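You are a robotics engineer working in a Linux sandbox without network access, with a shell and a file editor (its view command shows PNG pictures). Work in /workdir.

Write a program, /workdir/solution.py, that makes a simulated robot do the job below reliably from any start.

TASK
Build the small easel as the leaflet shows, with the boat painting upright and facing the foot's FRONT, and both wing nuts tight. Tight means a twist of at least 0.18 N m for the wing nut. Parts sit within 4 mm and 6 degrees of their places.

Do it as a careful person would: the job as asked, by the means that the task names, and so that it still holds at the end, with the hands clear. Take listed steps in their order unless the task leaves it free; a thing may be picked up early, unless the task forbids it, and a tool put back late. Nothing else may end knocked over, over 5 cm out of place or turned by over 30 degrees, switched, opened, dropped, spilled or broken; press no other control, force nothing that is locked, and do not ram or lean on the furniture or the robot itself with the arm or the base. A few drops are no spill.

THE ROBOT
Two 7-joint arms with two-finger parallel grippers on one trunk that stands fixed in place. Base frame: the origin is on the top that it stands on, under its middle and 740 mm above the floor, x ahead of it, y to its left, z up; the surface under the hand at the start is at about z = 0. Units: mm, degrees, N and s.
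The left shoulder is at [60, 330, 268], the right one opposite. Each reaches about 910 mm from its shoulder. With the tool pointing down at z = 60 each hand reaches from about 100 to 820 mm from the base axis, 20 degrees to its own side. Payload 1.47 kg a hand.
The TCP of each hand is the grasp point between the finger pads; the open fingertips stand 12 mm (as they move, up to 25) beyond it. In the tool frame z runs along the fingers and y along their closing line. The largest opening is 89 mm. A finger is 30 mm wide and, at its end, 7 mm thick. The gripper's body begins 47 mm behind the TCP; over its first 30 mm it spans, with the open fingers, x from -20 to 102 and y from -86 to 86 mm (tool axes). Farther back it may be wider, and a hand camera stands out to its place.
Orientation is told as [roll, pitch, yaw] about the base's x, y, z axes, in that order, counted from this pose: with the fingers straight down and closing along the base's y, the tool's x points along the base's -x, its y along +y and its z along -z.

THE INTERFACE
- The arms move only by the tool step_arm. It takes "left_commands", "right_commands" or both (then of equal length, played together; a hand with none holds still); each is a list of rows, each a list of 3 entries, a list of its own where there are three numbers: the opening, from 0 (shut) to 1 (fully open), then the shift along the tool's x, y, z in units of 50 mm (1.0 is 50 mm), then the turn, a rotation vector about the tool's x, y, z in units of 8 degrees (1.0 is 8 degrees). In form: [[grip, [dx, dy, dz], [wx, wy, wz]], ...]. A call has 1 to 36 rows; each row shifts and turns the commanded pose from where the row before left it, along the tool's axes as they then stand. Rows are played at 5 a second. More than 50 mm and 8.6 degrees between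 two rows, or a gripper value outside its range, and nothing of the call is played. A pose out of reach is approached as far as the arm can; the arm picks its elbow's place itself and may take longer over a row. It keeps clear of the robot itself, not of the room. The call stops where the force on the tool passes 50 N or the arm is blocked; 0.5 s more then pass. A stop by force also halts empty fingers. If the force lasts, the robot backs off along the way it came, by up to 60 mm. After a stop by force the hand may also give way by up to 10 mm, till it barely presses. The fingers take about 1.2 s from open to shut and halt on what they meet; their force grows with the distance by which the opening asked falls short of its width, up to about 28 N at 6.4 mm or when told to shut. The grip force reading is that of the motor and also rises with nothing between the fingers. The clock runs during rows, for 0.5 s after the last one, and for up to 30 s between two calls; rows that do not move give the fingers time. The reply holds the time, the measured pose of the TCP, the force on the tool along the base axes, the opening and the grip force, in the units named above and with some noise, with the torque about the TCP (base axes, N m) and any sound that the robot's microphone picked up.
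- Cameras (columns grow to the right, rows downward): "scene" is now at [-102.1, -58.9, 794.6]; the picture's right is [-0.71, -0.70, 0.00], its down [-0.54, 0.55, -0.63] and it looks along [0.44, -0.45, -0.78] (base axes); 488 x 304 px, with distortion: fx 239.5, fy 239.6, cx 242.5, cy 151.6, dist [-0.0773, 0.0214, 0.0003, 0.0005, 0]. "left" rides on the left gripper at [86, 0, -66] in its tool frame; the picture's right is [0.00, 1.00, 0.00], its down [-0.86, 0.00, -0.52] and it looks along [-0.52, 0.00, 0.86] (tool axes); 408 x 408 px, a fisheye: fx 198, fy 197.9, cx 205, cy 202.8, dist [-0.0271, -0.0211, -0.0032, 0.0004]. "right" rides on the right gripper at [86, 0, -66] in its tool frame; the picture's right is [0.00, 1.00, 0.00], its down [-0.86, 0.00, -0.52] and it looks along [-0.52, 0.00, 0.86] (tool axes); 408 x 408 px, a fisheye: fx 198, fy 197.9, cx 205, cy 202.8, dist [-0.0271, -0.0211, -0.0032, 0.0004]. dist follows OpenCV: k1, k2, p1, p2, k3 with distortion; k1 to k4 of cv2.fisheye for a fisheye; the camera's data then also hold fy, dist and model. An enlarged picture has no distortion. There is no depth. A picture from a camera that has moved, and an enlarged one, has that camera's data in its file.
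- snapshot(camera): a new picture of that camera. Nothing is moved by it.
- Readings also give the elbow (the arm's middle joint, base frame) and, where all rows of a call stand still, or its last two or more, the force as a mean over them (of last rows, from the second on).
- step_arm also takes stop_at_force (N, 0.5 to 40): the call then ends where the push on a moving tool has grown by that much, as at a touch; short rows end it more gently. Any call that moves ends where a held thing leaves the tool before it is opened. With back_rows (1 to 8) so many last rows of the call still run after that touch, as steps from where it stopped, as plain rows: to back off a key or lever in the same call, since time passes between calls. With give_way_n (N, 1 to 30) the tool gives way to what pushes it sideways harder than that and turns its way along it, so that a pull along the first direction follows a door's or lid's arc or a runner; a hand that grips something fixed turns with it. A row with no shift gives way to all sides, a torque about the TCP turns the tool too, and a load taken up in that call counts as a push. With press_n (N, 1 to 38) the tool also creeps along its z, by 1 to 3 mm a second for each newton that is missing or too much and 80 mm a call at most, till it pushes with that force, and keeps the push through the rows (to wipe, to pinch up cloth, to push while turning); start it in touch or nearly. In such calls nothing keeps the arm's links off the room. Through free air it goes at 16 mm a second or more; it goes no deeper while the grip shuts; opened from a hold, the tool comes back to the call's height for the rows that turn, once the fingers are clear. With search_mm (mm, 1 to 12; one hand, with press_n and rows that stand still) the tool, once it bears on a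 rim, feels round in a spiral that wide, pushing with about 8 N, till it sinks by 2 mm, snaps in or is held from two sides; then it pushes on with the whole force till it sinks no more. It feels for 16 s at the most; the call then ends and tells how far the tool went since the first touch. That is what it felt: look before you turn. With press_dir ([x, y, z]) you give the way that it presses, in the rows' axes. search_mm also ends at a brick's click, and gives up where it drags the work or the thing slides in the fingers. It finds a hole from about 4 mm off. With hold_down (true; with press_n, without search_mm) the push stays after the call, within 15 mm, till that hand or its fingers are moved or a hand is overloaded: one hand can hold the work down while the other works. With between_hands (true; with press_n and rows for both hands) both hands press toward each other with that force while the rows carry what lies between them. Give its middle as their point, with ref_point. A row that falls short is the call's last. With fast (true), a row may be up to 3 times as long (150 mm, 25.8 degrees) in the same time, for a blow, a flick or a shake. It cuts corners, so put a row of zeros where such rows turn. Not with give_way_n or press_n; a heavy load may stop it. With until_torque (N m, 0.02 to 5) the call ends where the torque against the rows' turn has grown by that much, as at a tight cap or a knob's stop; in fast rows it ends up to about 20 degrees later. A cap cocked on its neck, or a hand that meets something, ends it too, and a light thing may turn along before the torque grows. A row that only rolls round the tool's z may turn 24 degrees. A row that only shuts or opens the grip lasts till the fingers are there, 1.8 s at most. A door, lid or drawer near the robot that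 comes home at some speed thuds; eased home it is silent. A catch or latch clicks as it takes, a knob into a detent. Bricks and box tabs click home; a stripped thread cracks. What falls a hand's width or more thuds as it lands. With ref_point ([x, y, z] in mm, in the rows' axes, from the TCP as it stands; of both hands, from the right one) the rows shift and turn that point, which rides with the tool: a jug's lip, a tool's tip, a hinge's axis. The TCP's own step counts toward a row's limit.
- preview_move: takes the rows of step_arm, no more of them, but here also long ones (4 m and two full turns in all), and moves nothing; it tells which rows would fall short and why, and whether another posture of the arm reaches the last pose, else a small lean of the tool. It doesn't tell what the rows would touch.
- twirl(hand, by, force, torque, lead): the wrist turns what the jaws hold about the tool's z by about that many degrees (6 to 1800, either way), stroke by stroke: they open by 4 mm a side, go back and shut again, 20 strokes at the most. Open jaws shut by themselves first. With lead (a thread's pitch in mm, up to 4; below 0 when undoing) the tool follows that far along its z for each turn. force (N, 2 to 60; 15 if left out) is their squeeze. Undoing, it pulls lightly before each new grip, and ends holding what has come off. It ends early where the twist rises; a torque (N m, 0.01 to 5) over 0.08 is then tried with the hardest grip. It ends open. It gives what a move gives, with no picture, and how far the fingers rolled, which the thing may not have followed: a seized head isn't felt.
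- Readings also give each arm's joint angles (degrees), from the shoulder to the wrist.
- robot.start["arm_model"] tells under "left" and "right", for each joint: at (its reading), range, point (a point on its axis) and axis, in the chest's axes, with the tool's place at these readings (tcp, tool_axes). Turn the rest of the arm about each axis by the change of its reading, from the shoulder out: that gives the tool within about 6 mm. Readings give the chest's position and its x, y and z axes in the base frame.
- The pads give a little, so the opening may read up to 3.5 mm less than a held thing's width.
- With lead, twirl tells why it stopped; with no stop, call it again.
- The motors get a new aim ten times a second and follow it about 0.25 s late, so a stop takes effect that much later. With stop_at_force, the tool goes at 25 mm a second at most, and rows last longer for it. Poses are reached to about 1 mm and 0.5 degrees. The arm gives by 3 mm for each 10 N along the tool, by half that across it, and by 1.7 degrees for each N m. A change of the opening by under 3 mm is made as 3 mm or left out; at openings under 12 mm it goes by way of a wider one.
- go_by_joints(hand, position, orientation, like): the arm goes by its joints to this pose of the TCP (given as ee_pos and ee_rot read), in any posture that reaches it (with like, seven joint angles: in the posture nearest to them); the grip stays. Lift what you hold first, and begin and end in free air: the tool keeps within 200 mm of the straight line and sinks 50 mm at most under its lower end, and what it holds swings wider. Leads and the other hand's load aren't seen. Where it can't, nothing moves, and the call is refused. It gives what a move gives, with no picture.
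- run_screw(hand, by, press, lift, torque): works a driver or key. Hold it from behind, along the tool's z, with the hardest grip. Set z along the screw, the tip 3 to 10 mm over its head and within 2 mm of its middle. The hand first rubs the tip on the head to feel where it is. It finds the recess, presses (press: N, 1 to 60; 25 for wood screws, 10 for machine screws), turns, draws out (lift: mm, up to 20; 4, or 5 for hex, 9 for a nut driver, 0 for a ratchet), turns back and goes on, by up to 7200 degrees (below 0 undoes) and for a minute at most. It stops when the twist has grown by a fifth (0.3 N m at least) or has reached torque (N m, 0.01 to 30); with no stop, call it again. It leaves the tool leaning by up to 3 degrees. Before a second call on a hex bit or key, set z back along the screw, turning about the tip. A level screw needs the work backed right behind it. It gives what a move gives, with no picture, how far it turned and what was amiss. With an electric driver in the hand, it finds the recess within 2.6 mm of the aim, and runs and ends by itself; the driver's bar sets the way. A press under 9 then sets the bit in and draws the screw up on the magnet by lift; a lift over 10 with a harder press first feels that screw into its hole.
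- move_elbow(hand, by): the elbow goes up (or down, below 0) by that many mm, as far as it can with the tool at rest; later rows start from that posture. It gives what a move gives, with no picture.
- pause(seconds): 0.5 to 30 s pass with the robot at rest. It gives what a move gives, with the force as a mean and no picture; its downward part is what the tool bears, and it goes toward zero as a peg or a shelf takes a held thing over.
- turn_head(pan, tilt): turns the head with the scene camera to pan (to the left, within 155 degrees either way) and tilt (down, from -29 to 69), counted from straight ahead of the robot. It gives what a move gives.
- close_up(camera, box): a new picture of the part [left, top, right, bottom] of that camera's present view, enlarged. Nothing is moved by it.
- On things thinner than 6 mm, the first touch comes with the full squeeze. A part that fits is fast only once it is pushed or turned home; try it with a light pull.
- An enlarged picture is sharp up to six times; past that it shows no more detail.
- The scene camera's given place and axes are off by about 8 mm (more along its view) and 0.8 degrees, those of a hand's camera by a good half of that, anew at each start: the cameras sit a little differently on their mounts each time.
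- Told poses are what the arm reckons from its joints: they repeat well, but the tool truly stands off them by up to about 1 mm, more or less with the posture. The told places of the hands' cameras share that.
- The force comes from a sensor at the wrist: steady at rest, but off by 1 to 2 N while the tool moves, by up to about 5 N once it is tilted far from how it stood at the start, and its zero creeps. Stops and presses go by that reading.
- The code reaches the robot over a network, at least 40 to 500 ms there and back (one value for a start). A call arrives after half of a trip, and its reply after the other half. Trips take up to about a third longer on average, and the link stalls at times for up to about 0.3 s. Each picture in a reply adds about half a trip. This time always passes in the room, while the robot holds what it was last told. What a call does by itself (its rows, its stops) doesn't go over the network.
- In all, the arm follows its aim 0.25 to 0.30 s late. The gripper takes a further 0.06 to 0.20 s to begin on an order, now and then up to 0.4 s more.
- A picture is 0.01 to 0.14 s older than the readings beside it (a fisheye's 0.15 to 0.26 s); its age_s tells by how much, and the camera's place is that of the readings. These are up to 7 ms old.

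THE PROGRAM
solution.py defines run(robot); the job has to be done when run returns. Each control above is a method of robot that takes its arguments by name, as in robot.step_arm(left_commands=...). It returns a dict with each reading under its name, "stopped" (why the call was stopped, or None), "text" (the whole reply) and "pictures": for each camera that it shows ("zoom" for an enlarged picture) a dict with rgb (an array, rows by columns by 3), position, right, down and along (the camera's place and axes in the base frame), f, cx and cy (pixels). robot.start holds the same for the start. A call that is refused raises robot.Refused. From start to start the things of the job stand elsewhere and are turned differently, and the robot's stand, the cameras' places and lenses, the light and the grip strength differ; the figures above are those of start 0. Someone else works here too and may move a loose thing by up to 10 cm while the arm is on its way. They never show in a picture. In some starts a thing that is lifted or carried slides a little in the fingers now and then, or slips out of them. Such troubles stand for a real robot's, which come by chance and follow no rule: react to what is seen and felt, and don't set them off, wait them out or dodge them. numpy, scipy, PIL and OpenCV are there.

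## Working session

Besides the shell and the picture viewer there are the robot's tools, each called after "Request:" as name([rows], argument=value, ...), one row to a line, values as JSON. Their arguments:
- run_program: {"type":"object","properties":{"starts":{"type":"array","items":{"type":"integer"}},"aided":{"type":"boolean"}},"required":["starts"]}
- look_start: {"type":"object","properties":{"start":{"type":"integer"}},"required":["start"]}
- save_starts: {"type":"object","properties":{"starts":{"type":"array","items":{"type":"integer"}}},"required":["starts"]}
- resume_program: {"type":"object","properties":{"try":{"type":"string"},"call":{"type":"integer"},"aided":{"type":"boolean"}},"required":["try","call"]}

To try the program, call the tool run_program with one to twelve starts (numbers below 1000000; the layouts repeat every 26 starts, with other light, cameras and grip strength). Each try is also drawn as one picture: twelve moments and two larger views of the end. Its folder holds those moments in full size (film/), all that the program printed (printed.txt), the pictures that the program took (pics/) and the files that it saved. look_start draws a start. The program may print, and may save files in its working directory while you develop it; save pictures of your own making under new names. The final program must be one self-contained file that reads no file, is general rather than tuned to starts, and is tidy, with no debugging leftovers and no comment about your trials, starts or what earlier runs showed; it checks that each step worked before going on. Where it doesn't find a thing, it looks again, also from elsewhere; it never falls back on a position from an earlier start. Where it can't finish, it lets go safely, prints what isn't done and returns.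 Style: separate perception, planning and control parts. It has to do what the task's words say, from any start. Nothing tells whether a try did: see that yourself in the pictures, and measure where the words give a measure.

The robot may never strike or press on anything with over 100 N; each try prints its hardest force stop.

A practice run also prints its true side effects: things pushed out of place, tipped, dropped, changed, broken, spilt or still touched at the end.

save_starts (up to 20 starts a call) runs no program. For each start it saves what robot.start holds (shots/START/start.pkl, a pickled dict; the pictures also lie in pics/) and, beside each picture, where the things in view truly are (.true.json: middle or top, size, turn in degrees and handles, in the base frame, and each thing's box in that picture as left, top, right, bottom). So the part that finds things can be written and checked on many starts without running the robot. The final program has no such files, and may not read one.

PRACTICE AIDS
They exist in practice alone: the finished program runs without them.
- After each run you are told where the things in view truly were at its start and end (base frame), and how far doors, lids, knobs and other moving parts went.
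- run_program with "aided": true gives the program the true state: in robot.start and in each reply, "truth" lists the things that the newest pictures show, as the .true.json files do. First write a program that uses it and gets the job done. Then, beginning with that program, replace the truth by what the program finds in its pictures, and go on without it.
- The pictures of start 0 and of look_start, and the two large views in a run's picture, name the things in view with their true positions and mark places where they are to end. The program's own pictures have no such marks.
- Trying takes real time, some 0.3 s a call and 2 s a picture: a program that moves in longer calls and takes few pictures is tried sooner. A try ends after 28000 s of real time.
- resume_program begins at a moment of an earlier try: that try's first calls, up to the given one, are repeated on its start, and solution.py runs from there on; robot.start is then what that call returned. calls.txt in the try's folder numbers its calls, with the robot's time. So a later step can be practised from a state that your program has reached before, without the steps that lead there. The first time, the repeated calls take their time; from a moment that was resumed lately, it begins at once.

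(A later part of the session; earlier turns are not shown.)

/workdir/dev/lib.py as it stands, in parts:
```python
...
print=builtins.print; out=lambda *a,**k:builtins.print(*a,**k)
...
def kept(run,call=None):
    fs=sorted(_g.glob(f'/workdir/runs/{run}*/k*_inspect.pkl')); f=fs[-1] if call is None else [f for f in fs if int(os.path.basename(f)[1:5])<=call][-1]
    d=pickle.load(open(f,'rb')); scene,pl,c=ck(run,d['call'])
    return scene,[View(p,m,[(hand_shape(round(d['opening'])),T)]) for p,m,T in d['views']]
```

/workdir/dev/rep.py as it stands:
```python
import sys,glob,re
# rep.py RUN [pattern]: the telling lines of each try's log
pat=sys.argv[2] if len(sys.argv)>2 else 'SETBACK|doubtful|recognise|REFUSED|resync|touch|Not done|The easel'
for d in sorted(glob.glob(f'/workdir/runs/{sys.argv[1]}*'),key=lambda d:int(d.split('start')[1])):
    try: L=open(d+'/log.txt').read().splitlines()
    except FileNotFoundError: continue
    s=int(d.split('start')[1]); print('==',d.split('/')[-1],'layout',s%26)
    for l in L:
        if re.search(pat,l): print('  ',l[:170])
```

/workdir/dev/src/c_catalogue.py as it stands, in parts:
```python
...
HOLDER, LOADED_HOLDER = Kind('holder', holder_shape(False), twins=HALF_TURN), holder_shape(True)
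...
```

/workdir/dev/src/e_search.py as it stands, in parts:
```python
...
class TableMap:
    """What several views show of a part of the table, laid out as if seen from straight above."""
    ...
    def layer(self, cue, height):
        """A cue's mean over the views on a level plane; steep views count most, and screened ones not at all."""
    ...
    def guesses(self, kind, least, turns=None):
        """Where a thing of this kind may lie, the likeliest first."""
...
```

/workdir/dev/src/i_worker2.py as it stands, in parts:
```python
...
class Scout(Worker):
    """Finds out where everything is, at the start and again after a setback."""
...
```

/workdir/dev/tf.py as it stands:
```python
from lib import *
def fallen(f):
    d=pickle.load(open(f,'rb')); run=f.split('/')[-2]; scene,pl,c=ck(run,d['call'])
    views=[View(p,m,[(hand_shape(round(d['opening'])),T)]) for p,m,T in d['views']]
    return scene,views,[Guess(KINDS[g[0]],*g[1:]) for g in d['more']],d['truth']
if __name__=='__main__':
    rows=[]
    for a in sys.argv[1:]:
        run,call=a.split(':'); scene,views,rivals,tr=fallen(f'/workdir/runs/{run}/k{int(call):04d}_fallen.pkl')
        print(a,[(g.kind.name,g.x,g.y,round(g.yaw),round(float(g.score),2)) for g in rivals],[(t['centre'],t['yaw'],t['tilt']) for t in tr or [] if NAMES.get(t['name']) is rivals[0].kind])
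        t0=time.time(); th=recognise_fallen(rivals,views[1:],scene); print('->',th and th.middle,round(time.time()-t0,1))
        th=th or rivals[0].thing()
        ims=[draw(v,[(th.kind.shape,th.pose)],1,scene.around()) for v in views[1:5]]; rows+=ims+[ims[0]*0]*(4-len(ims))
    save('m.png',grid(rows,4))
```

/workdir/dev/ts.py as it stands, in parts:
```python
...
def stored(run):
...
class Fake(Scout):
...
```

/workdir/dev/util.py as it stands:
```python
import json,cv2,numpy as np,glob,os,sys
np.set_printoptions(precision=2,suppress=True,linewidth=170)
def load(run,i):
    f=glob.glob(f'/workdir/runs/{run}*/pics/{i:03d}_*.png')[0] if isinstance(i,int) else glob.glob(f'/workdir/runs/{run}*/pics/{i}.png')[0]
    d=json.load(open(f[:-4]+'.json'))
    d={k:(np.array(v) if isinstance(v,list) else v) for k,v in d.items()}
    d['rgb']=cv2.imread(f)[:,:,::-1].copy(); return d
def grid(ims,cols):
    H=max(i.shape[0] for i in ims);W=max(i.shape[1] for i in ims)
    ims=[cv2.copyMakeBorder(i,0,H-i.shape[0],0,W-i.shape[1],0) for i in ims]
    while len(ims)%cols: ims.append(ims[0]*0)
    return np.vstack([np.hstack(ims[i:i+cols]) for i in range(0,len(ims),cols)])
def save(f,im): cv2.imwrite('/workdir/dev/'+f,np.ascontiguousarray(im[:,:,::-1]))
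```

Request:
run_program(starts=[151,158,159,160,162,163,164,165,166,167,168,169])

```text
start 151: the program ran to its end; ended at 1223 s after 821 calls; force stops 0; side effects: none; picture: runs/059_start151/film.png
truly, at the start (base frame, mm): easel foot middle [630.0, -195.0, 22.0], turned -46.0 degrees; notched back rail middle [182.0, -92.0, 13.0], turned -24.0 degrees; easel upright middle [708.0, -336.0, 7.0], turned 144.0 degrees; dipper cup middle [203.0, 13.0, 16.0], turned -52.0 degrees; easel upright middle [725.0, -411.0, 7.0], turned 135.0 degrees; dipper cup middle [332.0, 123.0, 16.0], turned 112.0 degrees; easel ledge middle [818.0, -476.0, 11.0], turned 66.0 degrees; small boat painting middle [368.0, -212.0, 68.0], turned 150.0 degrees; canvas clamp middle [498.0, -81.0, 11.0], turned -138.0 degrees; head rail middle [391.0, -33.0, 6.0], turned -127.0 degrees; wing nut middle [421.0, 101.0, 11.0], turned -149.0 degrees; wing nut middle [316.0, 26.0, 11.0], turned -104.0 degrees; canvas holder middle [368.0, -212.0, 15.0], turned 150.0 degrees; leaflet middle [509.0, -557.0, 133.0], turned 138.0 degrees
truly, at the end (base frame, mm): easel foot middle [633.0, -196.0, 22.0], turned -47.0 degrees; notched back rail middle [673.0, -159.0, 17.0], turned -47.0 degrees; easel upright middle [581.0, -148.0, 125.0], turned -48.0 degrees; dipper cup middle [694.0, -294.0, 58.0], turned -145.0 degrees; easel upright middle [676.0, -251.0, 125.0], turned -49.0 degrees; dipper cup middle [541.0, -127.0, 58.0], turned 125.0 degrees; easel ledge middle [619.0, -208.0, 55.0], turned -47.0 degrees; small boat painting middle [616.0, -211.0, 116.0], turned -47.0 degrees; canvas clamp middle [622.0, -206.0, 179.0], turned -47.0 degrees; head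 rail middle [629.0, -198.0, 227.0], turned 133.0 degrees; wing nut middle [676.0, -251.0, 243.0], turned -119.0 degrees; wing nut middle [582.0, -148.0, 243.0], turned -97.0 degrees; canvas holder middle [368.0, -212.0, 15.0], turned 150.0 degrees; leaflet middle [509.0, -557.0, 133.0], turned 138.0 degrees
[821] The easel is built, and both wing nuts are tight.

start 158: the program ran to its end; ended at 1111 s after 789 calls; force stops 0; side effects: none; picture: runs/059_start158/film.png
truly, at the start (base frame, mm): easel foot middle [462.0, -218.0, 22.0], turned 146.0 degrees; notched back rail middle [445.0, 101.0, 13.0], turned 134.0 degrees; easel upright middle [643.0, -253.0, 7.0], turned 130.0 degrees; dipper cup middle [236.0, 176.0, 16.0], turned 131.0 degrees; easel upright middle [669.0, -309.0, 7.0], turned 133.0 degrees; dipper cup middle [128.0, -48.0, 16.0], turned -88.0 degrees; easel ledge middle [679.0, -408.0, 11.0], turned -138.0 degrees; small boat painting middle [233.0, -158.0, 68.0], turned 159.0 degrees; canvas clamp middle [364.0, -23.0, 11.0], turned -161.0 degrees; head rail middle [162.0, 51.0, 6.0], turned 145.0 degrees; wing nut middle [308.0, 71.0, 11.0], turned 171.0 degrees; wing nut middle [279.0, 121.0, 11.0], turned -142.0 degrees; leaflet middle [387.0, -536.0, 133.0], turned 142.0 degrees; canvas holder middle [233.0, -158.0, 15.0], turned 159.0 degrees
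truly, at the end (base frame, mm): easel foot middle [464.0, -218.0, 22.0], turned 145.0 degrees; notched back rail middle [432.0, -264.0, 17.0], turned 145.0 degrees; easel upright middle [524.0, -254.0, 125.0], turned -37.0 degrees; dipper cup middle [382.0, -136.0, 58.0], turned 58.0 degrees; easel upright middle [409.0, -175.0, 125.0], turned 144.0 degrees; dipper cup middle [569.0, -265.0, 58.0], turned -147.0 degrees; easel ledge middle [474.0, -203.0, 55.0], turned 145.0 degrees; small boat painting middle [476.0, -201.0, 116.0], turned 146.0 degrees; canvas clamp middle [471.0, -207.0, 179.0], turned 145.0 degrees; head rail middle [466.0, -213.0, 227.0], turned 146.0 degrees; wing nut middle [409.0, -175.0, 243.0], turned 75.0 degrees; wing nut middle [524.0, -254.0, 243.0], turned -107.0 degrees
[789] The easel is built, and both wing nuts are tight.

start 159: the program ran to its end; ended at 1151 s after 750 calls; force stops 0; side effects: none; picture: runs/059_start159/film.png
truly, at the start (base frame, mm): easel foot middle [566.0, -396.0, 22.0], turned 153.0 degrees; notched back rail middle [414.0, -114.0, 13.0], turned -143.0 degrees; easel upright middle [704.0, -473.0, 7.0], turned 132.0 degrees; dipper cup middle [243.0, -57.0, 16.0], turned -161.0 degrees; easel upright middle [741.0, -522.0, 7.0], turned 137.0 degrees; dipper cup middle [356.0, 79.0, 16.0], turned 128.0 degrees; easel ledge middle [797.0, -653.0, 11.0], turned 78.0 degrees; small boat painting middle [360.0, -324.0, 68.0], turned 97.0 degrees; canvas clamp middle [520.0, -208.0, 11.0], turned -140.0 degrees; head rail middle [492.0, -122.0, 6.0], turned -141.0 degrees; wing nut middle [329.0, -38.0, 11.0], turned -125.0 degrees; wing nut middle [444.0, 5.0, 11.0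], turned -123.0 degrees; leaflet middle [450.0, -654.0, 133.0], turned 135.0 degrees; canvas holder middle [360.0, -324.0, 15.0], turned 97.0 degrees
truly, at the end (base frame, mm): easel foot middle [566.0, -395.0, 22.0], turned 152.0 degrees; notched back rail middle [540.0, -443.0, 17.0], turned 152.0 degrees; easel upright middle [630.0, -424.0, 125.0], turned 150.0 degrees; dipper cup middle [675.0, -430.0, 58.0], turned 68.0 degrees; easel upright middle [507.0, -358.0, 125.0], turned 151.0 degrees; dipper cup middle [476.0, -322.0, 58.0], turned 45.0 degrees; easel ledge middle [575.0, -379.0, 55.0], turned 151.0 degrees; small boat painting middle [577.0, -376.0, 116.0], turned 151.0 degrees; canvas clamp middle [573.0, -383.0, 179.0], turned 152.0 degrees; head rail middle [569.0, -390.0, 227.0], turned 152.0 degrees; wing nut middle [630.0, -423.0, 243.0], turned -143.0 degrees; wing nut middle [507.0, -358.0, 243.0], turned -118.0 degrees; leaflet middle [448.0, -655.0, 133.0], turned 136.0 degrees
[750] The easel is built, and both wing nuts are tight.

start 160: the program ran to its end; ended at 1209 s after 798 calls; force stops 0; side effects: none; picture: runs/059_start160/film.png
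truly, at the start (base frame, mm): easel foot middle [622.0, -226.0, 22.0], turned 150.0 degrees; notched back rail middle [167.0, -131.0, 13.0], turned 43.0 degrees; easel upright middle [700.0, -360.0, 7.0], turned 134.0 degrees; dipper cup middle [256.0, 34.0, 16.0], turned -97.0 degrees; easel upright middle [739.0, -390.0, 7.0], turned 135.0 degrees; dipper cup middle [427.0, -250.0, 16.0], turned -89.0 degrees; easel ledge middle [830.0, -479.0, 11.0], turned -169.0 degrees; small boat painting middle [317.0, -178.0, 68.0], turned 138.0 degrees; canvas clamp middle [505.0, -99.0, 11.0], turned -143.0 degrees; head rail middle [442.0, -8.0, 6.0], turned -162.0 degrees; wing nut middle [377.0, 98.0, 9.0], turned -58.0 degrees; wing nut middle [318.0, 24.0, 11.0], turned -136.0 degrees; canvas holder middle [317.0, -178.0, 15.0], turned 138.0 degrees; leaflet middle [386.0, -552.0, 133.0], turned 142.0 degrees
truly, at the end (base frame, mm): easel foot middle [620.0, -227.0, 22.0], turned 150.0 degrees; notched back rail middle [593.0, -275.0, 17.0], turned -29.0 degrees; easel upright middle [562.0, -188.0, 125.0], turned -30.0 degrees; dipper cup middle [256.0, 34.0, 16.0], turned -97.0 degrees; easel upright middle [684.0, -257.0, 125.0], turned -30.0 degrees; dipper cup middle [427.0, -250.0, 16.0], turned -89.0 degrees; easel ledge middle [596.0, -257.0, 36.0], turned 146.0 degrees; small boat painting middle [317.0, -178.0, 68.0], turned 138.0 degrees; canvas clamp middle [449.0, -76.0, 11.0], turned -160.0 degrees; head rail middle [442.0, -8.0, 6.0], turned -162.0 degrees; wing nut middle [375.0, 100.0, 11.0], turned -120.0 degrees; wing nut middle [318.0, 24.0, 11.0], turned -136.0 degrees; leaflet middle [386.0, -552.0, 133.0], turned 142.0 degrees
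[375] Setback: the ledge is not between the fingers.
[439] Setback: no loose ledge is in sight.
[496] Setback: no loose ledge is in sight.
[557] Setback: no loose ledge is in sight.
[618] Setback: no loose ledge is in sight.
[675] Setback: no loose ledge is in sight.
[738] Setback: no loose ledge is in sight.
[798] Setback: no loose ledge is in sight.
[798] Not done: the ledge is not fitted; the painting is not fitted; the canvas clamp is not fitted; the head rail is not fitted; the wing nut is not fitted; the wing nut is not fitted; the dipper cup is not fitted; the dipper cup is not fitted.

start 162: the program ran to its end; ended at 1270 s after 842 calls; force stops 0; side effects: none; picture: runs/059_start162/film.png
truly, at the start (base frame, mm): easel foot middle [566.0, -290.0, 22.0], turned 128.0 degrees; notched back rail middle [521.0, -124.0, 13.0], turned -128.0 degrees; easel upright middle [685.0, -357.0, 7.0], turned 135.0 degrees; dipper cup middle [129.0, -125.0, 16.0], turned 137.0 degrees; easel upright middle [753.0, -435.0, 7.0], turned 121.0 degrees; dipper cup middle [205.0, -42.0, 16.0], turned -99.0 degrees; easel ledge middle [832.0, -495.0, 11.0], turned 41.0 degrees; small boat painting middle [318.0, -175.0, 68.0], turned 147.0 degrees; canvas clamp middle [486.0, -75.0, 11.0], turned -136.0 degrees; head rail middle [446.0, -5.0, 6.0], turned -152.0 degrees; wing nut middle [386.0, 94.0, 9.0], turned 62.0 degrees; wing nut middle [296.0, 26.0, 9.0], turned 45.0 degrees; leaflet middle [468.0, -502.0, 133.0], turned 133.0 degrees; canvas holder middle [318.0, -175.0, 15.0], turned 147.0 degrees
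truly, at the end (base frame, mm): easel foot middle [566.0, -290.0, 22.0], turned 128.0 degrees; notched back rail middle [522.0, -323.0, 17.0], turned 128.0 degrees; easel upright middle [528.0, -232.0, 125.0], turned -54.0 degrees; dipper cup middle [514.0, -187.0, 58.0], turned 146.0 degrees; easel upright middle [613.0, -342.0, 125.0], turned -53.0 degrees; dipper cup middle [651.0, -368.0, 58.0], turned -172.0 degrees; easel ledge middle [580.0, -279.0, 55.0], turned 127.0 degrees; small boat painting middle [583.0, -277.0, 116.0], turned 127.0 degrees; canvas clamp middle [578.0, -281.0, 179.0], turned 127.0 degrees; head rail middle [569.0, -287.0, 227.0], turned 128.0 degrees; wing nut middle [613.0, -342.0, 243.0], turned -124.0 degrees; wing nut middle [528.0, -232.0, 243.0], turned -95.0 degrees; leaflet middle [468.0, -502.0, 133.0], turned 133.0 degrees
[842] The easel is built, and both wing nuts are tight.

start 163: the program ran to its end; ended at 1742 s after 1111 calls; force stops 0; side effects: none; picture: runs/059_start163/film.png
truly, at the start (base frame, mm): easel foot middle [551.0, -260.0, 22.0], turned 136.0 degrees; notched back rail middle [394.0, -6.0, 13.0], turned -127.0 degrees; easel upright middle [698.0, -296.0, 7.0], turned 136.0 degrees; dipper cup middle [499.0, 0.0, 16.0], turned -67.0 degrees; easel upright middle [720.0, -377.0, 7.0], turned 148.0 degrees; dipper cup middle [471.0, -362.0, 16.0], turned -11.0 degrees; easel ledge middle [732.0, -517.0, 11.0], turned -125.0 degrees; small boat painting middle [296.0, -157.0, 68.0], turned 163.0 degrees; canvas clamp middle [666.0, -135.0, 11.0], turned -48.0 degrees; head rail middle [482.0, -157.0, 6.0], turned -133.0 degrees; wing nut middle [396.0, 84.0, 11.0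], turned -171.0 degrees; wing nut middle [320.0, 44.0, 9.0], turned -86.0 degrees; leaflet middle [370.0, -564.0, 133.0], turned 129.0 degrees; canvas holder middle [296.0, -157.0, 15.0], turned 163.0 degrees
truly, at the end (base frame, mm): easel foot middle [544.0, -256.0, 22.0], turned 135.0 degrees; notched back rail middle [505.0, -295.0, 17.0], turned 136.0 degrees; easel upright middle [597.0, -302.0, 125.0], turned -45.0 degrees; dipper cup middle [477.0, -161.0, 58.0], turned -95.0 degrees; easel upright middle [497.0, -204.0, 125.0], turned 134.0 degrees; dipper cup middle [638.0, -321.0, 58.0], turned -35.0 degrees; easel ledge middle [556.0, -244.0, 55.0], turned 135.0 degrees; small boat painting middle [559.0, -241.0, 116.0], turned 135.0 degrees; canvas clamp middle [553.0, -247.0, 179.0], turned 135.0 degrees; head rail middle [547.0, -254.0, 227.0], turned 136.0 degrees; wing nut middle [497.0, -204.0, 243.0], turned -118.0 degrees; wing nut middle [597.0, -302.0, 243.0], turned -117.0 degrees; leaflet middle [370.0, -564.0, 133.0], turned 129.0 degrees
[175] Setback: the wing nut has moved.
[342] Setback: the back rail does not go down into its place.
[521] Setback: the upright is not between the fingers.
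[1111] The easel is built, and both wing nuts are tight.

start 164: the program ran to its end; ended at 692 s after 546 calls; force stops 0; side effects: none; picture: runs/059_start164/film.png
truly, at the start (base frame, mm): easel foot middle [575.0, -326.0, 22.0], turned 151.0 degrees; notched back rail middle [183.0, -9.0, 13.0], turned 150.0 degrees; easel upright middle [717.0, -394.0, 7.0], turned 137.0 degrees; dipper cup middle [129.0, -133.0, 16.0], turned 98.0 degrees; easel upright middle [731.0, -464.0, 7.0], turned 129.0 degrees; dipper cup middle [254.0, -152.0, 16.0], turned 127.0 degrees; easel ledge middle [829.0, -564.0, 11.0], turned 38.0 degrees; small boat painting middle [341.0, -256.0, 68.0], turned 129.0 degrees; canvas clamp middle [481.0, -163.0, 11.0], turned -134.0 degrees; head rail middle [388.0, -91.0, 6.0], turned -123.0 degrees; wing nut middle [287.0, 8.0, 11.0], turned -133.0 degrees; wing nut middle [364.0, -23.0, 11.0], turned -157.0 degrees; leaflet middle [382.0, -531.0, 133.0], turned 133.0 degrees; canvas holder middle [341.0, -256.0, 15.0], turned 129.0 degrees
truly, at the end (base frame, mm): easel foot middle [575.0, -326.0, 22.0], turned 151.0 degrees; notched back rail middle [183.0, -9.0, 13.0], turned 150.0 degrees; easel upright middle [717.0, -394.0, 7.0], turned 137.0 degrees; dipper cup middle [129.0, -133.0, 16.0], turned 98.0 degrees; easel upright middle [731.0, -464.0, 7.0], turned 129.0 degrees; dipper cup middle [254.0, -152.0, 16.0], turned 127.0 degrees; easel ledge middle [829.0, -564.0, 11.0], turned 38.0 degrees; small boat painting middle [341.0, -256.0, 68.0], turned 129.0 degrees; canvas clamp middle [481.0, -163.0, 11.0], turned -134.0 degrees; head rail middle [388.0, -91.0, 6.0], turned -123.0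 degrees; wing nut middle [287.0, 8.0, 11.0], turned -133.0 degrees; wing nut middle [364.0, -23.0, 11.0], turned -157.0 degrees
[118] Setback: not in sight: holder, painting.
[177] Setback: not in sight: holder, painting.
[238] Setback: not in sight: holder, painting.
[302] Setback: not in sight: holder, painting.
[360] Setback: not in sight: holder, painting.
[420] Setback: not in sight: holder, painting.
[479] Setback: not in sight: holder, painting.
[546] Setback: not in sight: holder, painting.
[546] Not done: the back rail is not fitted; the upright is not fitted; the upright is not fitted; the ledge is not fitted; the painting is not fitted; the canvas clamp is not fitted; the head rail is not fitted; the wing nut is not fitted; the wing nut is not fitted; the dipper cup is not fitted; the dipper cup is not fitted.

start 165: the program ran to its end; ended at 1498 s after 801 calls; force stops 0; side effects: none; picture: runs/059_start165/film.png
truly, at the start (base frame, mm): easel foot middle [599.0, -232.0, 22.0], turned 158.0 degrees; notched back rail middle [421.0, 5.0, 13.0], turned -136.0 degrees; easel upright middle [676.0, -383.0, 7.0], turned 137.0 degrees; dipper cup middle [303.0, 71.0, 16.0], turned 40.0 degrees; easel upright middle [736.0, -395.0, 7.0], turned 135.0 degrees; dipper cup middle [99.0, -89.0, 16.0], turned 17.0 degrees; easel ledge middle [784.0, -510.0, 11.0], turned -110.0 degrees; small boat painting middle [296.0, -165.0, 68.0], turned 104.0 degrees; canvas clamp middle [487.0, -91.0, 11.0], turned -127.0 degrees; head rail middle [432.0, -37.0, 6.0], turned -135.0 degrees; wing nut middle [418.0, 86.0, 11.0], turned -133.0 degrees; wing nut middle [231.0, -20.0, 11.0], turned -121.0 degrees; leaflet middle [406.0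, -508.0, 133.0], turned 130.0 degrees; canvas holder middle [296.0, -165.0, 15.0], turned 104.0 degrees
truly, at the end (base frame, mm): easel foot middle [561.0, -239.0, 22.0], turned 157.0 degrees; notched back rail middle [539.0, -289.0, 17.0], turned 157.0 degrees; easel upright middle [499.0, -207.0, 125.0], turned -25.0 degrees; dipper cup middle [466.0, -176.0, 58.0], turned -21.0 degrees; easel upright middle [627.0, -262.0, 125.0], turned -25.0 degrees; dipper cup middle [674.0, -266.0, 58.0], turned -86.0 degrees; easel ledge middle [568.0, -223.0, 55.0], turned 157.0 degrees; small boat painting middle [571.0, -220.0, 116.0], turned 157.0 degrees; canvas clamp middle [567.0, -227.0, 179.0], turned 157.0 degrees; head rail middle [562.0, -234.0, 227.0], turned 157.0 degrees; wing nut middle [627.0, -262.0, 243.0], turned -116.0 degrees; wing nut middle [499.0, -207.0, 243.0], turned -118.0 degrees; leaflet middle [406.0, -508.0, 133.0], turned 130.0 degrees
[801] The easel is built, and both wing nuts are tight.

start 166: the program ran to its end; ended at 1598 s after 851 calls; force stops 0; side effects: none; picture: runs/059_start166/film.png
truly, at the start (base frame, mm): easel foot middle [597.0, -270.0, 22.0], turned 137.0 degrees; notched back rail middle [426.0, 33.0, 13.0], turned -136.0 degrees; easel upright middle [682.0, -361.0, 7.0], turned 133.0 degrees; dipper cup middle [194.0, -61.0, 16.0], turned -174.0 degrees; easel upright middle [746.0, -374.0, 7.0], turned 137.0 degrees; dipper cup middle [289.0, 148.0, 16.0], turned -172.0 degrees; easel ledge middle [817.0, -467.0, 11.0], turned -113.0 degrees; small boat painting middle [287.0, -175.0, 68.0], turned 127.0 degrees; canvas clamp middle [473.0, -144.0, 11.0], turned -142.0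 degrees; head rail middle [451.0, -46.0, 6.0], turned -149.0 degrees; wing nut middle [342.0, 110.0, 11.0], turned -122.0 degrees; wing nut middle [314.0, 33.0, 11.0], turned -103.0 degrees; leaflet middle [433.0, -497.0, 133.0], turned 131.0 degrees; canvas holder middle [287.0, -175.0, 15.0], turned 127.0 degrees
truly, at the end (base frame, mm): easel foot middle [597.0, -271.0, 22.0], turned 137.0 degrees; notched back rail middle [559.0, -311.0, 17.0], turned 137.0 degrees; easel upright middle [550.0, -220.0, 125.0], turned -44.0 degrees; dipper cup middle [530.0, -177.0, 58.0], turned -151.0 degrees; easel upright middle [651.0, -315.0, 125.0], turned -45.0 degrees; dipper cup middle [693.0, -334.0, 58.0], turned 119.0 degrees; easel ledge middle [609.0, -258.0, 55.0], turned 136.0 degrees; small boat painting middle [612.0, -256.0, 116.0], turned 136.0 degrees; canvas clamp middle [606.0, -261.0, 179.0], turned 137.0 degrees; head rail middle [601.0, -267.0, 227.0], turned 137.0 degrees; wing nut middle [651.0, -315.0, 243.0], turned -114.0 degrees; wing nut middle [550.0, -220.0, 243.0], turned -115.0 degrees; leaflet middle [433.0, -497.0, 133.0], turned 131.0 degrees
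[851] The easel is built, and both wing nuts are tight.

start 167: the program ran to its end; ended at 1225 s after 833 calls; force stops 0; side effects: none; picture: runs/059_start167/film.png
truly, at the start (base frame, mm): easel foot middle [617.0, -346.0, 22.0], turned 121.0 degrees; notched back rail middle [284.0, -128.0, 13.0], turned 118.0 degrees; easel upright middle [676.0, -510.0, 7.0], turned 135.0 degrees; dipper cup middle [174.0, -156.0, 16.0], turned 54.0 degrees; easel upright middle [785.0, -509.0, 7.0], turned 136.0 degrees; dipper cup middle [181.0, -391.0, 16.0], turned 154.0 degrees; easel ledge middle [762.0, -663.0, 11.0], turned -135.0 degrees; small boat painting middle [390.0, -380.0, 68.0], turned 135.0 degrees; canvas clamp middle [511.0, -209.0, 11.0], turned -144.0 degrees; head rail middle [457.0, -148.0, 6.0], turned -146.0 degrees; wing nut middle [422.0, -100.0, 11.0], turned -120.0 degrees; wing nut middle [388.0, -30.0, 11.0], turned -95.0 degrees; leaflet middle [368.0, -670.0, 133.0], turned 142.0 degrees; canvas holder middle [390.0, -380.0, 15.0], turned 135.0 degrees
truly, at the end (base frame, mm): easel foot middle [617.0, -346.0, 22.0], turned 120.0 degrees; notched back rail middle [570.0, -374.0, 17.0], turned 120.0 degrees; easel upright middle [586.0, -283.0, 125.0], turned -61.0 degrees; dipper cup middle [693.0, -434.0, 58.0], turned -109.0 degrees; easel upright middle [657.0, -403.0, 125.0], turned -60.0 degrees; dipper cup middle [578.0, -239.0, 58.0], turned -80.0 degrees; easel ledge middle [633.0, -337.0, 55.0], turned 120.0 degrees; small boat painting middle [637.0, -336.0, 116.0], turned 120.0 degrees; canvas clamp middle [630.0, -339.0, 179.0], turned 120.0 degrees; head rail middle [622.0, -344.0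, 227.0], turned -59.0 degrees; wing nut middle [587.0, -283.0, 243.0], turned -107.0 degrees; wing nut middle [657.0, -403.0, 243.0], turned -130.0 degrees; leaflet middle [368.0, -670.0, 133.0], turned 142.0 degrees; canvas holder middle [390.0, -380.0, 15.0], turned 135.0 degrees
[413] Setback: the fingers met something over the head rail.
[833] The easel is built, and both wing nuts are tight.

start 168: the program ran to its end; ended at 1391 s after 887 calls; force stops 0; side effects: none; picture: runs/059_start168/film.png
truly, at the start (base frame, mm): easel foot middle [586.0, -256.0, 22.0], turned 125.0 degrees; notched back rail middle [418.0, -46.0, 13.0], turned -119.0 degrees; easel upright middle [672.0, -379.0, 7.0], turned 133.0 degrees; dipper cup middle [158.0, -9.0, 16.0], turned -117.0 degrees; easel upright middle [757.0, -376.0, 7.0], turned 137.0 degrees; dipper cup middle [417.0, -336.0, 16.0], turned -33.0 degrees; easel ledge middle [784.0, -507.0, 11.0], turned -112.0 degrees; small boat painting middle [333.0, -175.0, 68.0], turned 150.0 degrees; canvas clamp middle [494.0, -91.0, 11.0], turned -142.0 degrees; head rail middle [738.0, -215.0, 6.0], turned 133.0 degrees; wing nut middle [408.0, 62.0, 9.0], turned -32.0 degrees; wing nut middle [265.0, -31.0, 9.0], turned -165.0 degrees; leaflet middle [401.0, -594.0, 133.0], turned 133.0 degrees; canvas holder middle [333.0, -175.0, 15.0], turned 150.0 degrees
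truly, at the end (base frame, mm): easel foot middle [586.0, -256.0, 22.0], turned 124.0 degrees; notched back rail middle [541.0, -286.0, 17.0], turned 124.0 degrees; easel upright middle [551.0, -196.0, 125.0], turned -57.0 degrees; dipper cup middle [667.0, -338.0, 58.0], turned 163.0 degrees; easel upright middle [630.0, -311.0, 125.0], turned -58.0 degrees; dipper cup middle [540.0, -151.0, 58.0], turned 31.0 degrees; easel ledge middle [601.0, -246.0, 55.0], turned 124.0 degrees; small boat painting middle [604.0, -244.0, 116.0], turned 125.0 degrees; canvas clamp middle [598.0, -248.0, 179.0], turned 124.0 degrees; head rail middle [591.0, -252.0, 227.0], turned 125.0 degrees; wing nut middle [630.0, -311.0, 243.0], turned 54.0 degrees; wing nut middle [551.0, -196.0, 243.0], turned -105.0 degrees; leaflet middle [401.0, -594.0, 133.0], turned 133.0 degrees
[392] Setback: the painting is not between the fingers.
[887] The easel is built, and both wing nuts are tight.

start 169: the program ran to its end; ended at 1558 s after 823 calls; force stops 0; side effects: none; picture: runs/059_start169/film.png
truly, at the start (base frame, mm): easel foot middle [545.0, -270.0, 22.0], turned 159.0 degrees; notched back rail middle [217.0, -47.0, 13.0], turned -135.0 degrees; easel upright middle [683.0, -338.0, 7.0], turned 137.0 degrees; dipper cup middle [231.0, 48.0, 16.0], turned -90.0 degrees; easel upright middle [724.0, -384.0, 7.0], turned 131.0 degrees; dipper cup middle [178.0, 92.0, 16.0], turned -131.0 degrees; easel ledge middle [764.0, -537.0, 11.0], turned 70.0 degrees; small boat painting middle [292.0, -181.0, 68.0], turned 110.0 degrees; canvas clamp middle [468.0, -96.0, 11.0], turned -134.0 degrees; head rail middle [376.0, -35.0, 6.0], turned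 -120.0 degrees; wing nut middle [323.0, 81.0, 11.0], turned -138.0 degrees; wing nut middle [369.0, 59.0, 11.0], turned -130.0 degrees; leaflet middle [387.0, -548.0, 133.0], turned 127.0 degrees; canvas holder middle [292.0, -181.0, 15.0], turned 110.0 degrees
truly, at the end (base frame, mm): easel foot middle [549.0, -271.0, 22.0], turned 157.0 degrees; notched back rail middle [528.0, -322.0, 17.0], turned 157.0 degrees; easel upright middle [615.0, -293.0, 125.0], turned -24.0 degrees; dipper cup middle [660.0, -296.0, 58.0], turned -156.0 degrees; easel upright middle [486.0, -240.0, 125.0], turned 157.0 degrees; dipper cup middle [452.0, -207.0, 58.0], turned -84.0 degrees; easel ledge middle [556.0, -255.0, 55.0], turned 157.0 degrees; small boat painting middle [558.0, -252.0, 116.0], turned 157.0 degrees; canvas clamp middle [554.0, -258.0, 179.0], turned 157.0 degrees; head rail middle [551.0, -266.0, 227.0], turned 158.0 degrees; wing nut middle [615.0, -293.0, 243.0], turned -113.0 degrees; wing nut middle [486.0, -240.0, 243.0], turned -114.0 degrees; leaflet middle [387.0, -548.0, 133.0], turned 127.0 degrees
[145] Setback: the back rail is not where it was.
[823] The easel is built, and both wing nuts are tight.
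```

```bash
cd /workdir/dev; python rep.py 059 | cut -c1-160 | awk '/^==/{n=0} {n++; if(n<14)print}'; python ts.py 059_start164 | cut -c1-900
```

```text
== 059_start151 layout 21
      recognise [('dipper cup', 0, 0.61)] -> none
   REFUSED [ -5.  16.   0. 110. -61.  -7. -94.] [  -1.   10.    0.  115. -120.  -35.  -90.]
   resync 1.33 0.24
   The easel is built, and both wing nuts are tight.
== 059_start158 layout 2
      recognise [('back rail', 0, 0.77)] -> none
      recognise [('back rail', 0, 0.52), ('back rail', 0, 0.52)] -> none
      recognise [('holder', 0, 0.33), ('holder', 0, 0.33)] -> none
   resync 1.0 0.29
   The easel is built, and both wing nuts are tight.
== 059_start159 layout 3
   resync 1.15 0.24
   The easel is built, and both wing nuts are tight.
== 059_start160 layout 4
   resync 1.14 0.21
   resync 1.14 0.28
   [375] SETBACK the ledge is not between the fingers stopped in row 4 (right hand): the held thing left the tool; the commanded pose is now the measured one [ 
   [439] SETBACK no loose ledge is in sight None [ 613.9 -415.   332. ] 88.9
   [496] SETBACK no loose ledge is in sight None [ 614.1 -415.3  331.7] 88.9
   [557] SETBACK no loose ledge is in sight None [ 614.5 -414.6  331.8] 88.9
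   [618] SETBACK no loose ledge is in sight None [ 613.8 -415.3  332. ] 88.9
   [675] SETBACK no loose ledge is in sight None [ 614.3 -415.2  331.4] 88.9
   [738] SETBACK no loose ledge is in sight None [ 614.1 -415.   331.6] 88.9
   [798] SETBACK no loose ledge is in sight None [ 614.2 -414.8  331.5] 88.9
   Not done: the ledge is not fitted; the painting is not fitted; the canvas clamp is not fitted; the head rail is not fitted; the wing nut is not fitted; the w
== 059_start162 layout 6
   resync 1.18 0.17
   resync 1.14 0.31
   resync 1.04 0.25
   resync 1.07 0.19
   The easel is built, and both wing nuts are tight.
== 059_start163 layout 7
      recognise [('dipper cup', 0, 0.67)] -> none
      recognise [('dipper cup', 0, 0.49)] -> none
      recognise [('dipper cup', 0, 0.47)] -> none
      recognise [('dipper cup', 0, 0.44)] -> none
   [175] SETBACK the wing nut has moved None [312.4  44.   81. ] 68.9
   doubtful upright 0.78
   doubtful back rail 0.94
   doubtful painting 0.8
   [342] SETBACK the back rail does not go down into its place None [ 510.5 -299.5   42.1] 15.9
   doubtful foot 0.91
   resync 1.3 0.22
   [521] SETBACK the upright is not between the fingers stopped in row 4 (right hand): the held thing left the tool; the commanded pose is now the measured one 
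== 059_start164 layout 8
      recognise [('wing nut', 0, 0.42), ('wing nut', 1, 0.42), ('wing nut', 2, 0.42)] -> none
      recognise [('wing nut', 0, 0.4), ('wing nut', 1, 0.4), ('wing nut', 2, 0.4)] -> none
      recognise [('wing nut', 0, 0.39), ('wing nut', 1, 0.39), ('wing nut', 2, 0.39)] -> none
      recognise [('wing nut', 0, 0.38), ('wing nut', 1, 0.38), ('wing nut', 2, 0.38)] -> none
   [118] SETBACK not in sight: holder, painting None [367.9 162.6 349.2] 88.7
   doubtful ledge 0.7
   doubtful upright 0.59
   doubtful wing nut 0.32
   doubtful wing nut 0.37
   [177] SETBACK not in sight: holder, painting None [287.5 204.3 348.7] 88.7
   doubtful ledge 0.66
   doubtful dipper cup 0.71
== 059_start165 layout 9
   The easel is built, and both wing nuts are tight.
== 059_start166 layout 10
   resync 1.5 0.12
   resync 1.07 0.12
   resync 1.18 0.22
   The easel is built, and both wing nuts are tight.
== 059_start167 layout 11
   REFUSED [-22.  22.   0. 104. -34.   3. -98.] [-19.  13.   0. 107. -82. -19. -88.]
   REFUSED [-19.  13.   0. 107. -82. -19. -88.] [ -16.    5.    0.  111. -130.  -42.  -79.]
   [413] touch 8.94 [-0.2  0.3  1. ]
   [413] SETBACK the fingers met something over the head rail stopped in row 2 (right hand): the force on the tool changed by as much as was asked; the commande
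   doubtful head rail 0.66
   The easel is built, and both wing nuts are tight.
== 059_start168 layout 12
   [392] SETBACK the painting is not between the fingers stopped in row 4 (right hand): the held thing left the tool; the commanded pose is now the measured one
   The easel is built, and both wing nuts are tight.
== 059_start169 layout 13
      recognise [('dipper cup', 0, 0.68)] -> none
   [145] SETBACK the back rail is not where it was None [218.5 -46.8  84.4] 48.3
   doubtful back rail 0.0
   resync 1.33 0.34
   resync 1.07 0.55
   resync 1.91 0.26
   The easel is built, and both wing nuts are tight.
059_start164 n15 missing ['holder', 'painting']  foot 6.9/0.2 head  5.6/0.1 canva 6.2/0.4 dippe 5.7/5.0 dippe 6.1/8.2 back  6.4/0.1 33s    recognise [('wing nut', 0, 0.42), ('wing nut', 1, 0.42), ('wing nut', 2, 0.42)] -> none;   recognise [('wing nut', 0, 0.41), ('wing nut', 1, 0.41), ('wing nut', 2, 0.41)] -> none;   recognise [('wing nut', 0, 0.4), ('wing nut', 1, 0.4), ('wing nut', 2, 0.4)] -> none;visit 480;visit 480;visit 480;visit 450;visit 450;visit 450;visit 450;visit 450;not in sight: holder, painting;
```

```bash
cd /workdir/dev; sed -n '/plan ledge/,$p' ../runs/059_start160/log.txt | head -40 | cut -c1-170; ls ../runs/059_start160/k* | head; python tf.py 059_start160:$(ls ../runs/059_start160/k*fallen.pkl | head -1 | sed 's/.*k0*\([0-9]*\)_fallen.*/\1/') | cut -c1-200
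```

```text
[356] plan ledge 3 3.36 28 [-13.  14.   0. 123.   0.  43.  27.] [13. 24.  0. 73.  0. 83. 43.]
[362] sight#37 ledge sup 0.84 n 715 [ 0.14  0.02  0.05 -0.02 -0.02 -0.09]
[368] sight#38 ledge sup 0.89 n 384 [-0.14  0.14  0.04 -0.03 -0.02 -0.03]
[370] closed 6.1 [-0.3 -0.5  1. ] [-0.13  0.2  -0.26  0.01  0.14 -0.03]
Setback: the ledge is not between the fingers.
[375] SETBACK the ledge is not between the fingers stopped in row 4 (right hand): the held thing left the tool; the commanded pose is now the measured one [ 609.1 -245.3 
final back rail 6 0.53 491 [-0.1 -0.7 -0.  -0.1  0.1 -0.1] False
final upright 6 0.83 1441 [ 0.   0.4  0.1  0.1 -0.  -0.1] False
final upright 6 0.82 1405 [-0.2 -0.1  0.2 -0.1  0.  -0. ] False
final ledge 6 0.21 624 [ 0.   1.4 -0.7  0.  -0.1 -0. ] False
Setback: no loose ledge is in sight.
[439] SETBACK no loose ledge is in sight None [ 613.9 -415.   332. ] 88.9
final back rail 6 0.57 529 [-0.3 -0.6  0.2 -0.1 -0.1 -0.3] False
final upright 6 0.85 1476 [-0.   0.4  0.3  0.   0.  -0. ] False
final upright 6 0.84 1459 [-0.2 -0.   0.3 -0.1  0.  -0. ] False
final ledge 6 0.24 728 [ 0.1  1.  -0.7  0.  -0.  -0.1] False
Setback: no loose ledge is in sight.
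[496] SETBACK no loose ledge is in sight None [ 614.1 -415.3  331.7] 88.9
final back rail 6 0.57 486 [-0.3 -0.8  0.2 -0.1  0.  -0.6] False
final upright 6 0.83 1439 [ 0.   0.6  0.6  0.1 -0.  -0.1] False
final upright 6 0.82 1422 [-0.1 -0.1  0.4 -0.1  0.  -0. ] False
final ledge 6 0.21 628 [ 0.1  1.4 -0.5  0.  -0.1 -0. ] False
Setback: no loose ledge is in sight.
[557] SETBACK no loose ledge is in sight None [ 614.5 -414.6  331.8] 88.9
final back rail 6 0.58 493 [-0.4 -0.8  0.2 -0.1  0.1 -0.6] False
final upright 6 0.84 1432 [ 0.   0.5  0.6  0.1 -0.  -0. ] False
final upright 6 0.82 1405 [-0.1 -0.1  0.5 -0.1  0.  -0. ] False
final ledge 6 0.21 650 [ 0.1  1.4 -0.5  0.  -0.1 -0. ] False
Setback: no loose ledge is in sight.
[618] SETBACK no loose ledge is in sight None [ 613.8 -415.3  332. ] 88.9
final back rail 6 0.58 532 [-0.3 -0.6  0.2 -0.1  0.  -0.3] False
final upright 6 0.83 1455 [ 0.1  0.3  0.5  0.1 -0.  -0. ] False
final upright 6 0.84 1462 [-0.1 -0.1  0.7 -0.1  0.  -0.1] False
final ledge 6 0.25 760 [-0.   0.9 -0.5 -0.  -0.  -0.2] False
Setback: no loose ledge is in sight.
[675] SETBACK no loose ledge is in sight None [ 614.3 -415.2  331.4] 88.9
final back rail 6 0.59 503 [-0.3 -0.5  0.2 -0.1  0.1 -0. ] False
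final upright 6 0.82 1423 [ 0.1  0.6  0.7  0.1 -0.  -0. ] False
final upright 6 0.82 1419 [-0.   0.   0.8 -0.1  0.  -0. ] False
final ledge 6 0.21 635 [ 0.1  1.3 -0.4 -0.  -0.2 -0.1] False
../runs/059_start160/k0439_inspect.pkl
../runs/059_start160/k0496_inspect.pkl
../runs/059_start160/k0557_inspect.pkl
../runs/059_start160/k0618_inspect.pkl
../runs/059_start160/k0675_inspect.pkl
../runs/059_start160/k0738_inspect.pkl
../runs/059_start160/k0798_inspect.pklls: cannot access '../runs/059_start160/k*fallen.pkl': No such file or directory
Traceback (most recent call last):
  File "/workdir/dev/tf.py", line 9, in <module>
    run,call=a.split(':'); scene,views,rivals,tr=fallen(f'/workdir/runs/{run}/k{int(call):04d}_fallen.pkl')
                                                                                ~~~^^^^^^
ValueError: invalid literal for int() with base 10: ''
```

View /workdir/dev/m.png

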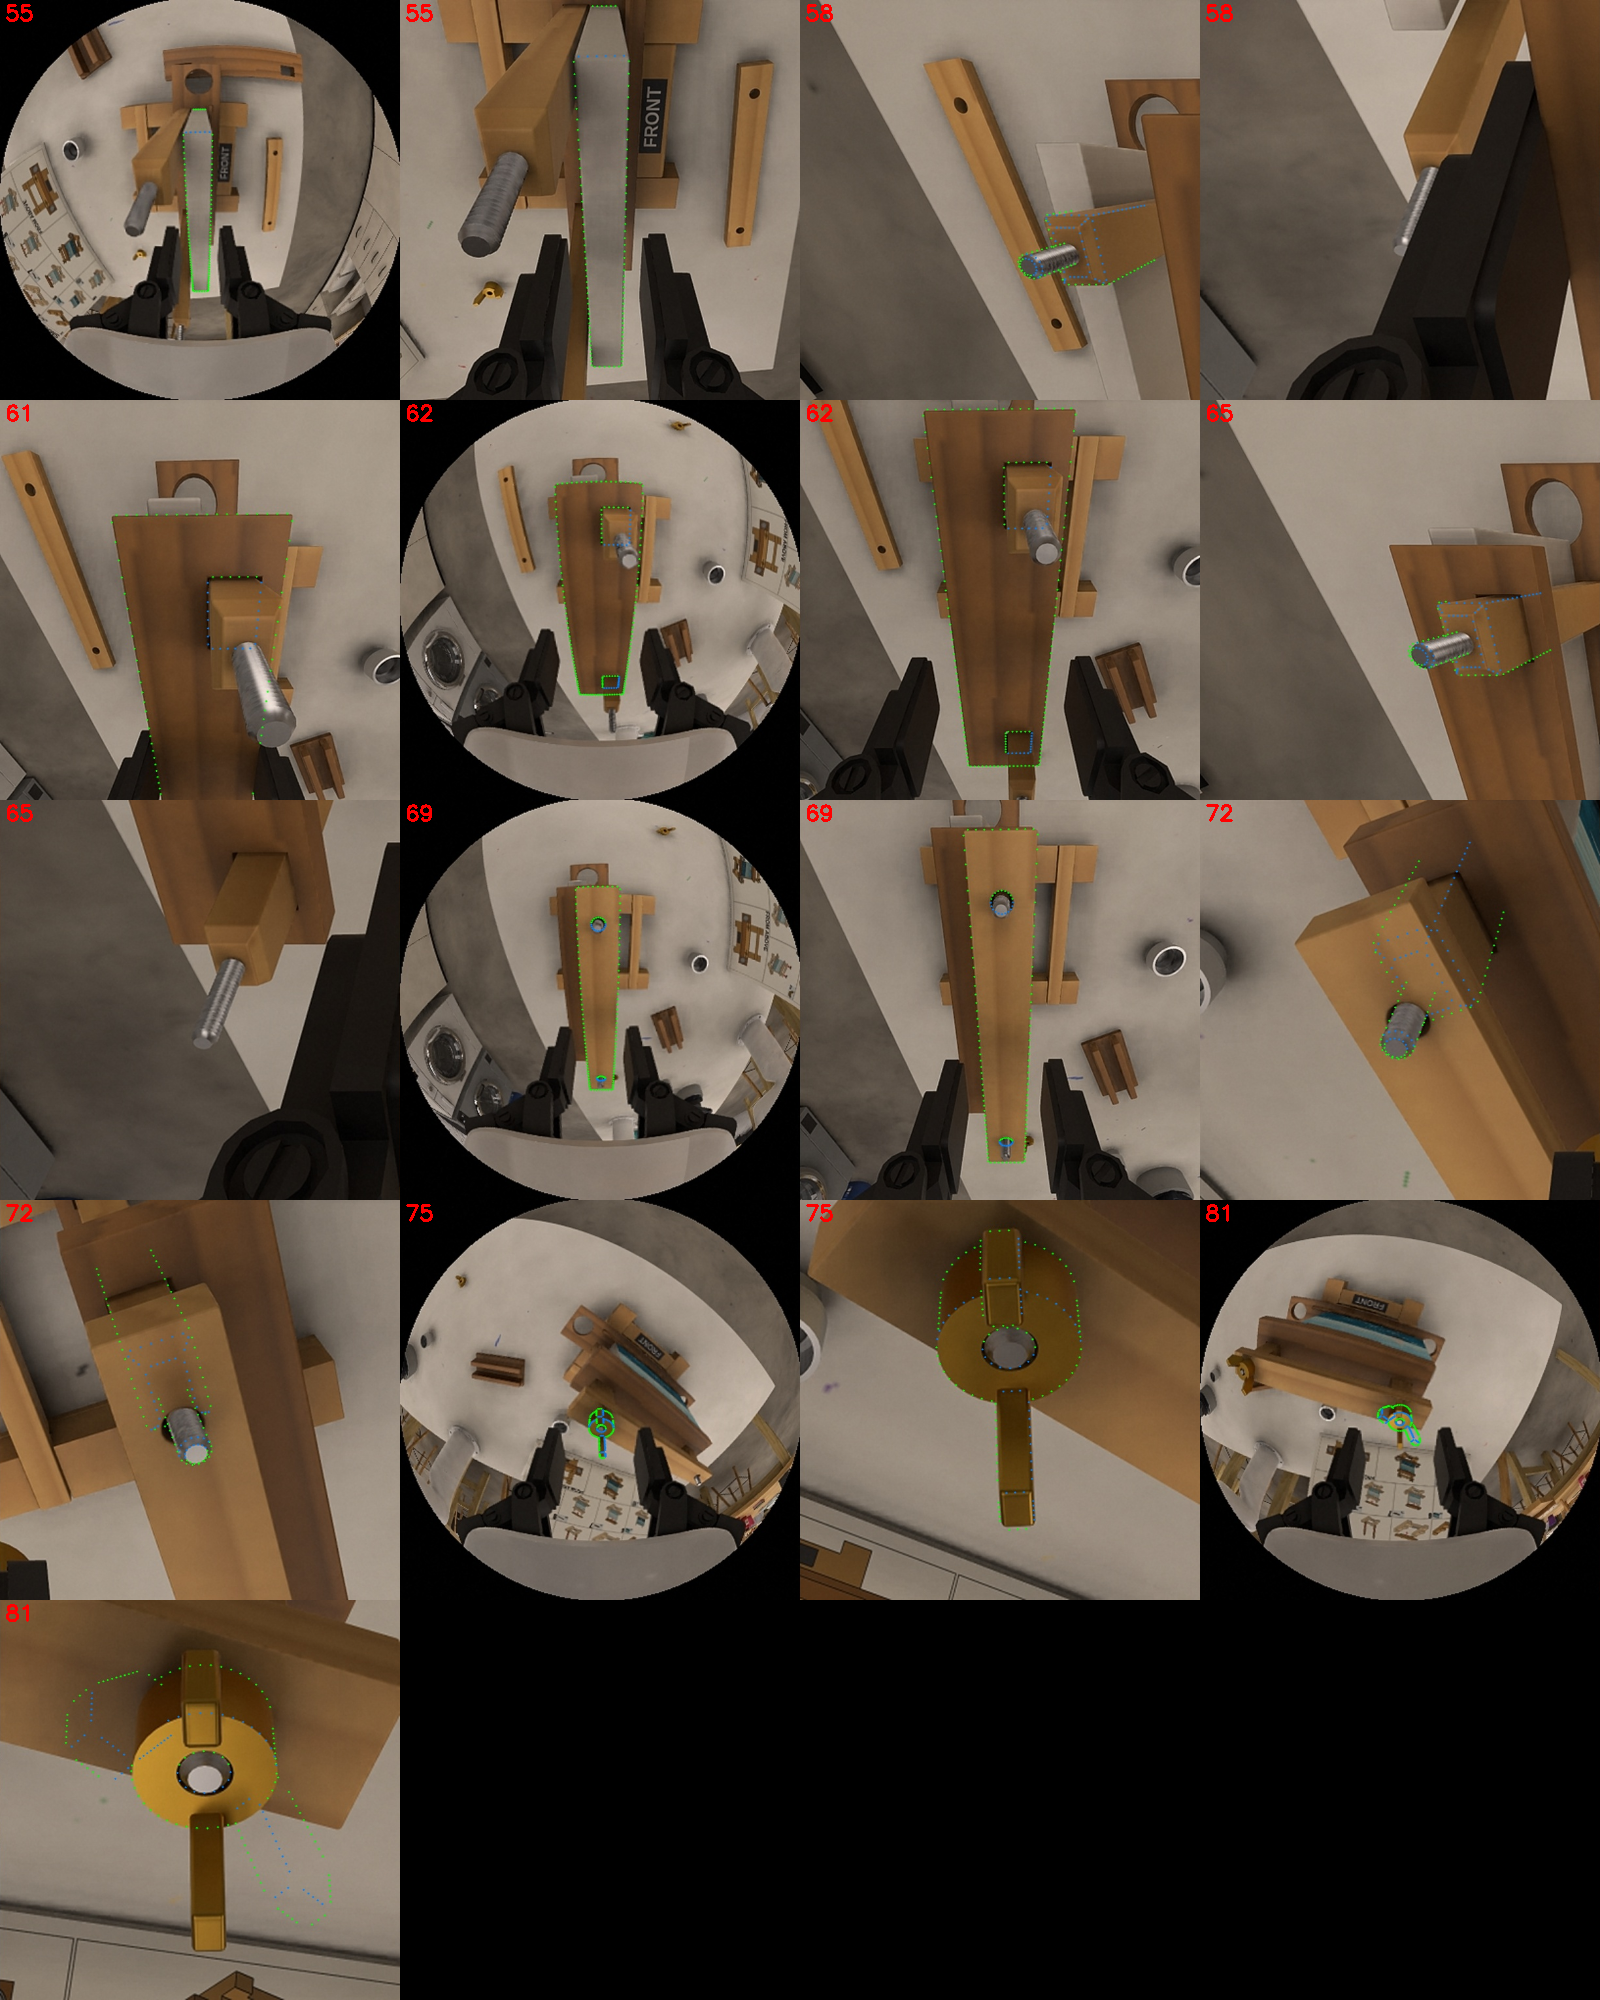

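```bash
cd /workdir/dev; grep -E "^\[375\] SETB" ../runs/059_start160/log.txt; sed -n '371,377p' ../runs/059_start160/calls.txt | cut -c1-200; python - <<'E'
from lib import *
import ts
scene,views=kept('059_start160',439)
ims=[cv2.resize(v.rgb,(400,400)) for v in views[1::2]]
g=ts.stored('059_start164')
o=[x[0] for x in g[:4]]
ims+=[cv2.resize(v.rgb,(400,400)) for v in o]
b=ts.Fake('059_start164')
t=TableMap(o,Scout.AREA)
print([(round(x.x),round(x.y),round(x.yaw),round(float(x.score),2)) for x in t.guesses(HOLDER,.1)][:8])
L=t.layer(warmth,12); ims.append(cv2.resize(np.repeat(np.uint8(255*L[::-1,::-1])[...,None],3,2),(400,400)))
save('m.png',grid(ims,4))
E
```

```text
[375] SETBACK the ledge is not between the fingers stopped in row 4 (right hand): the held thing left the tool; the commanded pose is now the measured one [ 609.1 -245.3  310.8] 0.0
371 586.9 s step_arm
372 588.4 s go_by_joints
373 589.9 s go_by_joints
374 591.2 s go_by_joints
375 592.7 s step_arm
376 594.0 s pause
377 595.5 s step_arm
[(654, -343, 75, 0.52), (489, -160, 38, 0.51), (507, -142, 38, 0.49), (531, -277, 45, 0.48), (831, -565, 45, 0.47), (861, -544, 30, 0.45), (804, -589, 45, 0.43), (639, -382, 68, 0.41)]
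```

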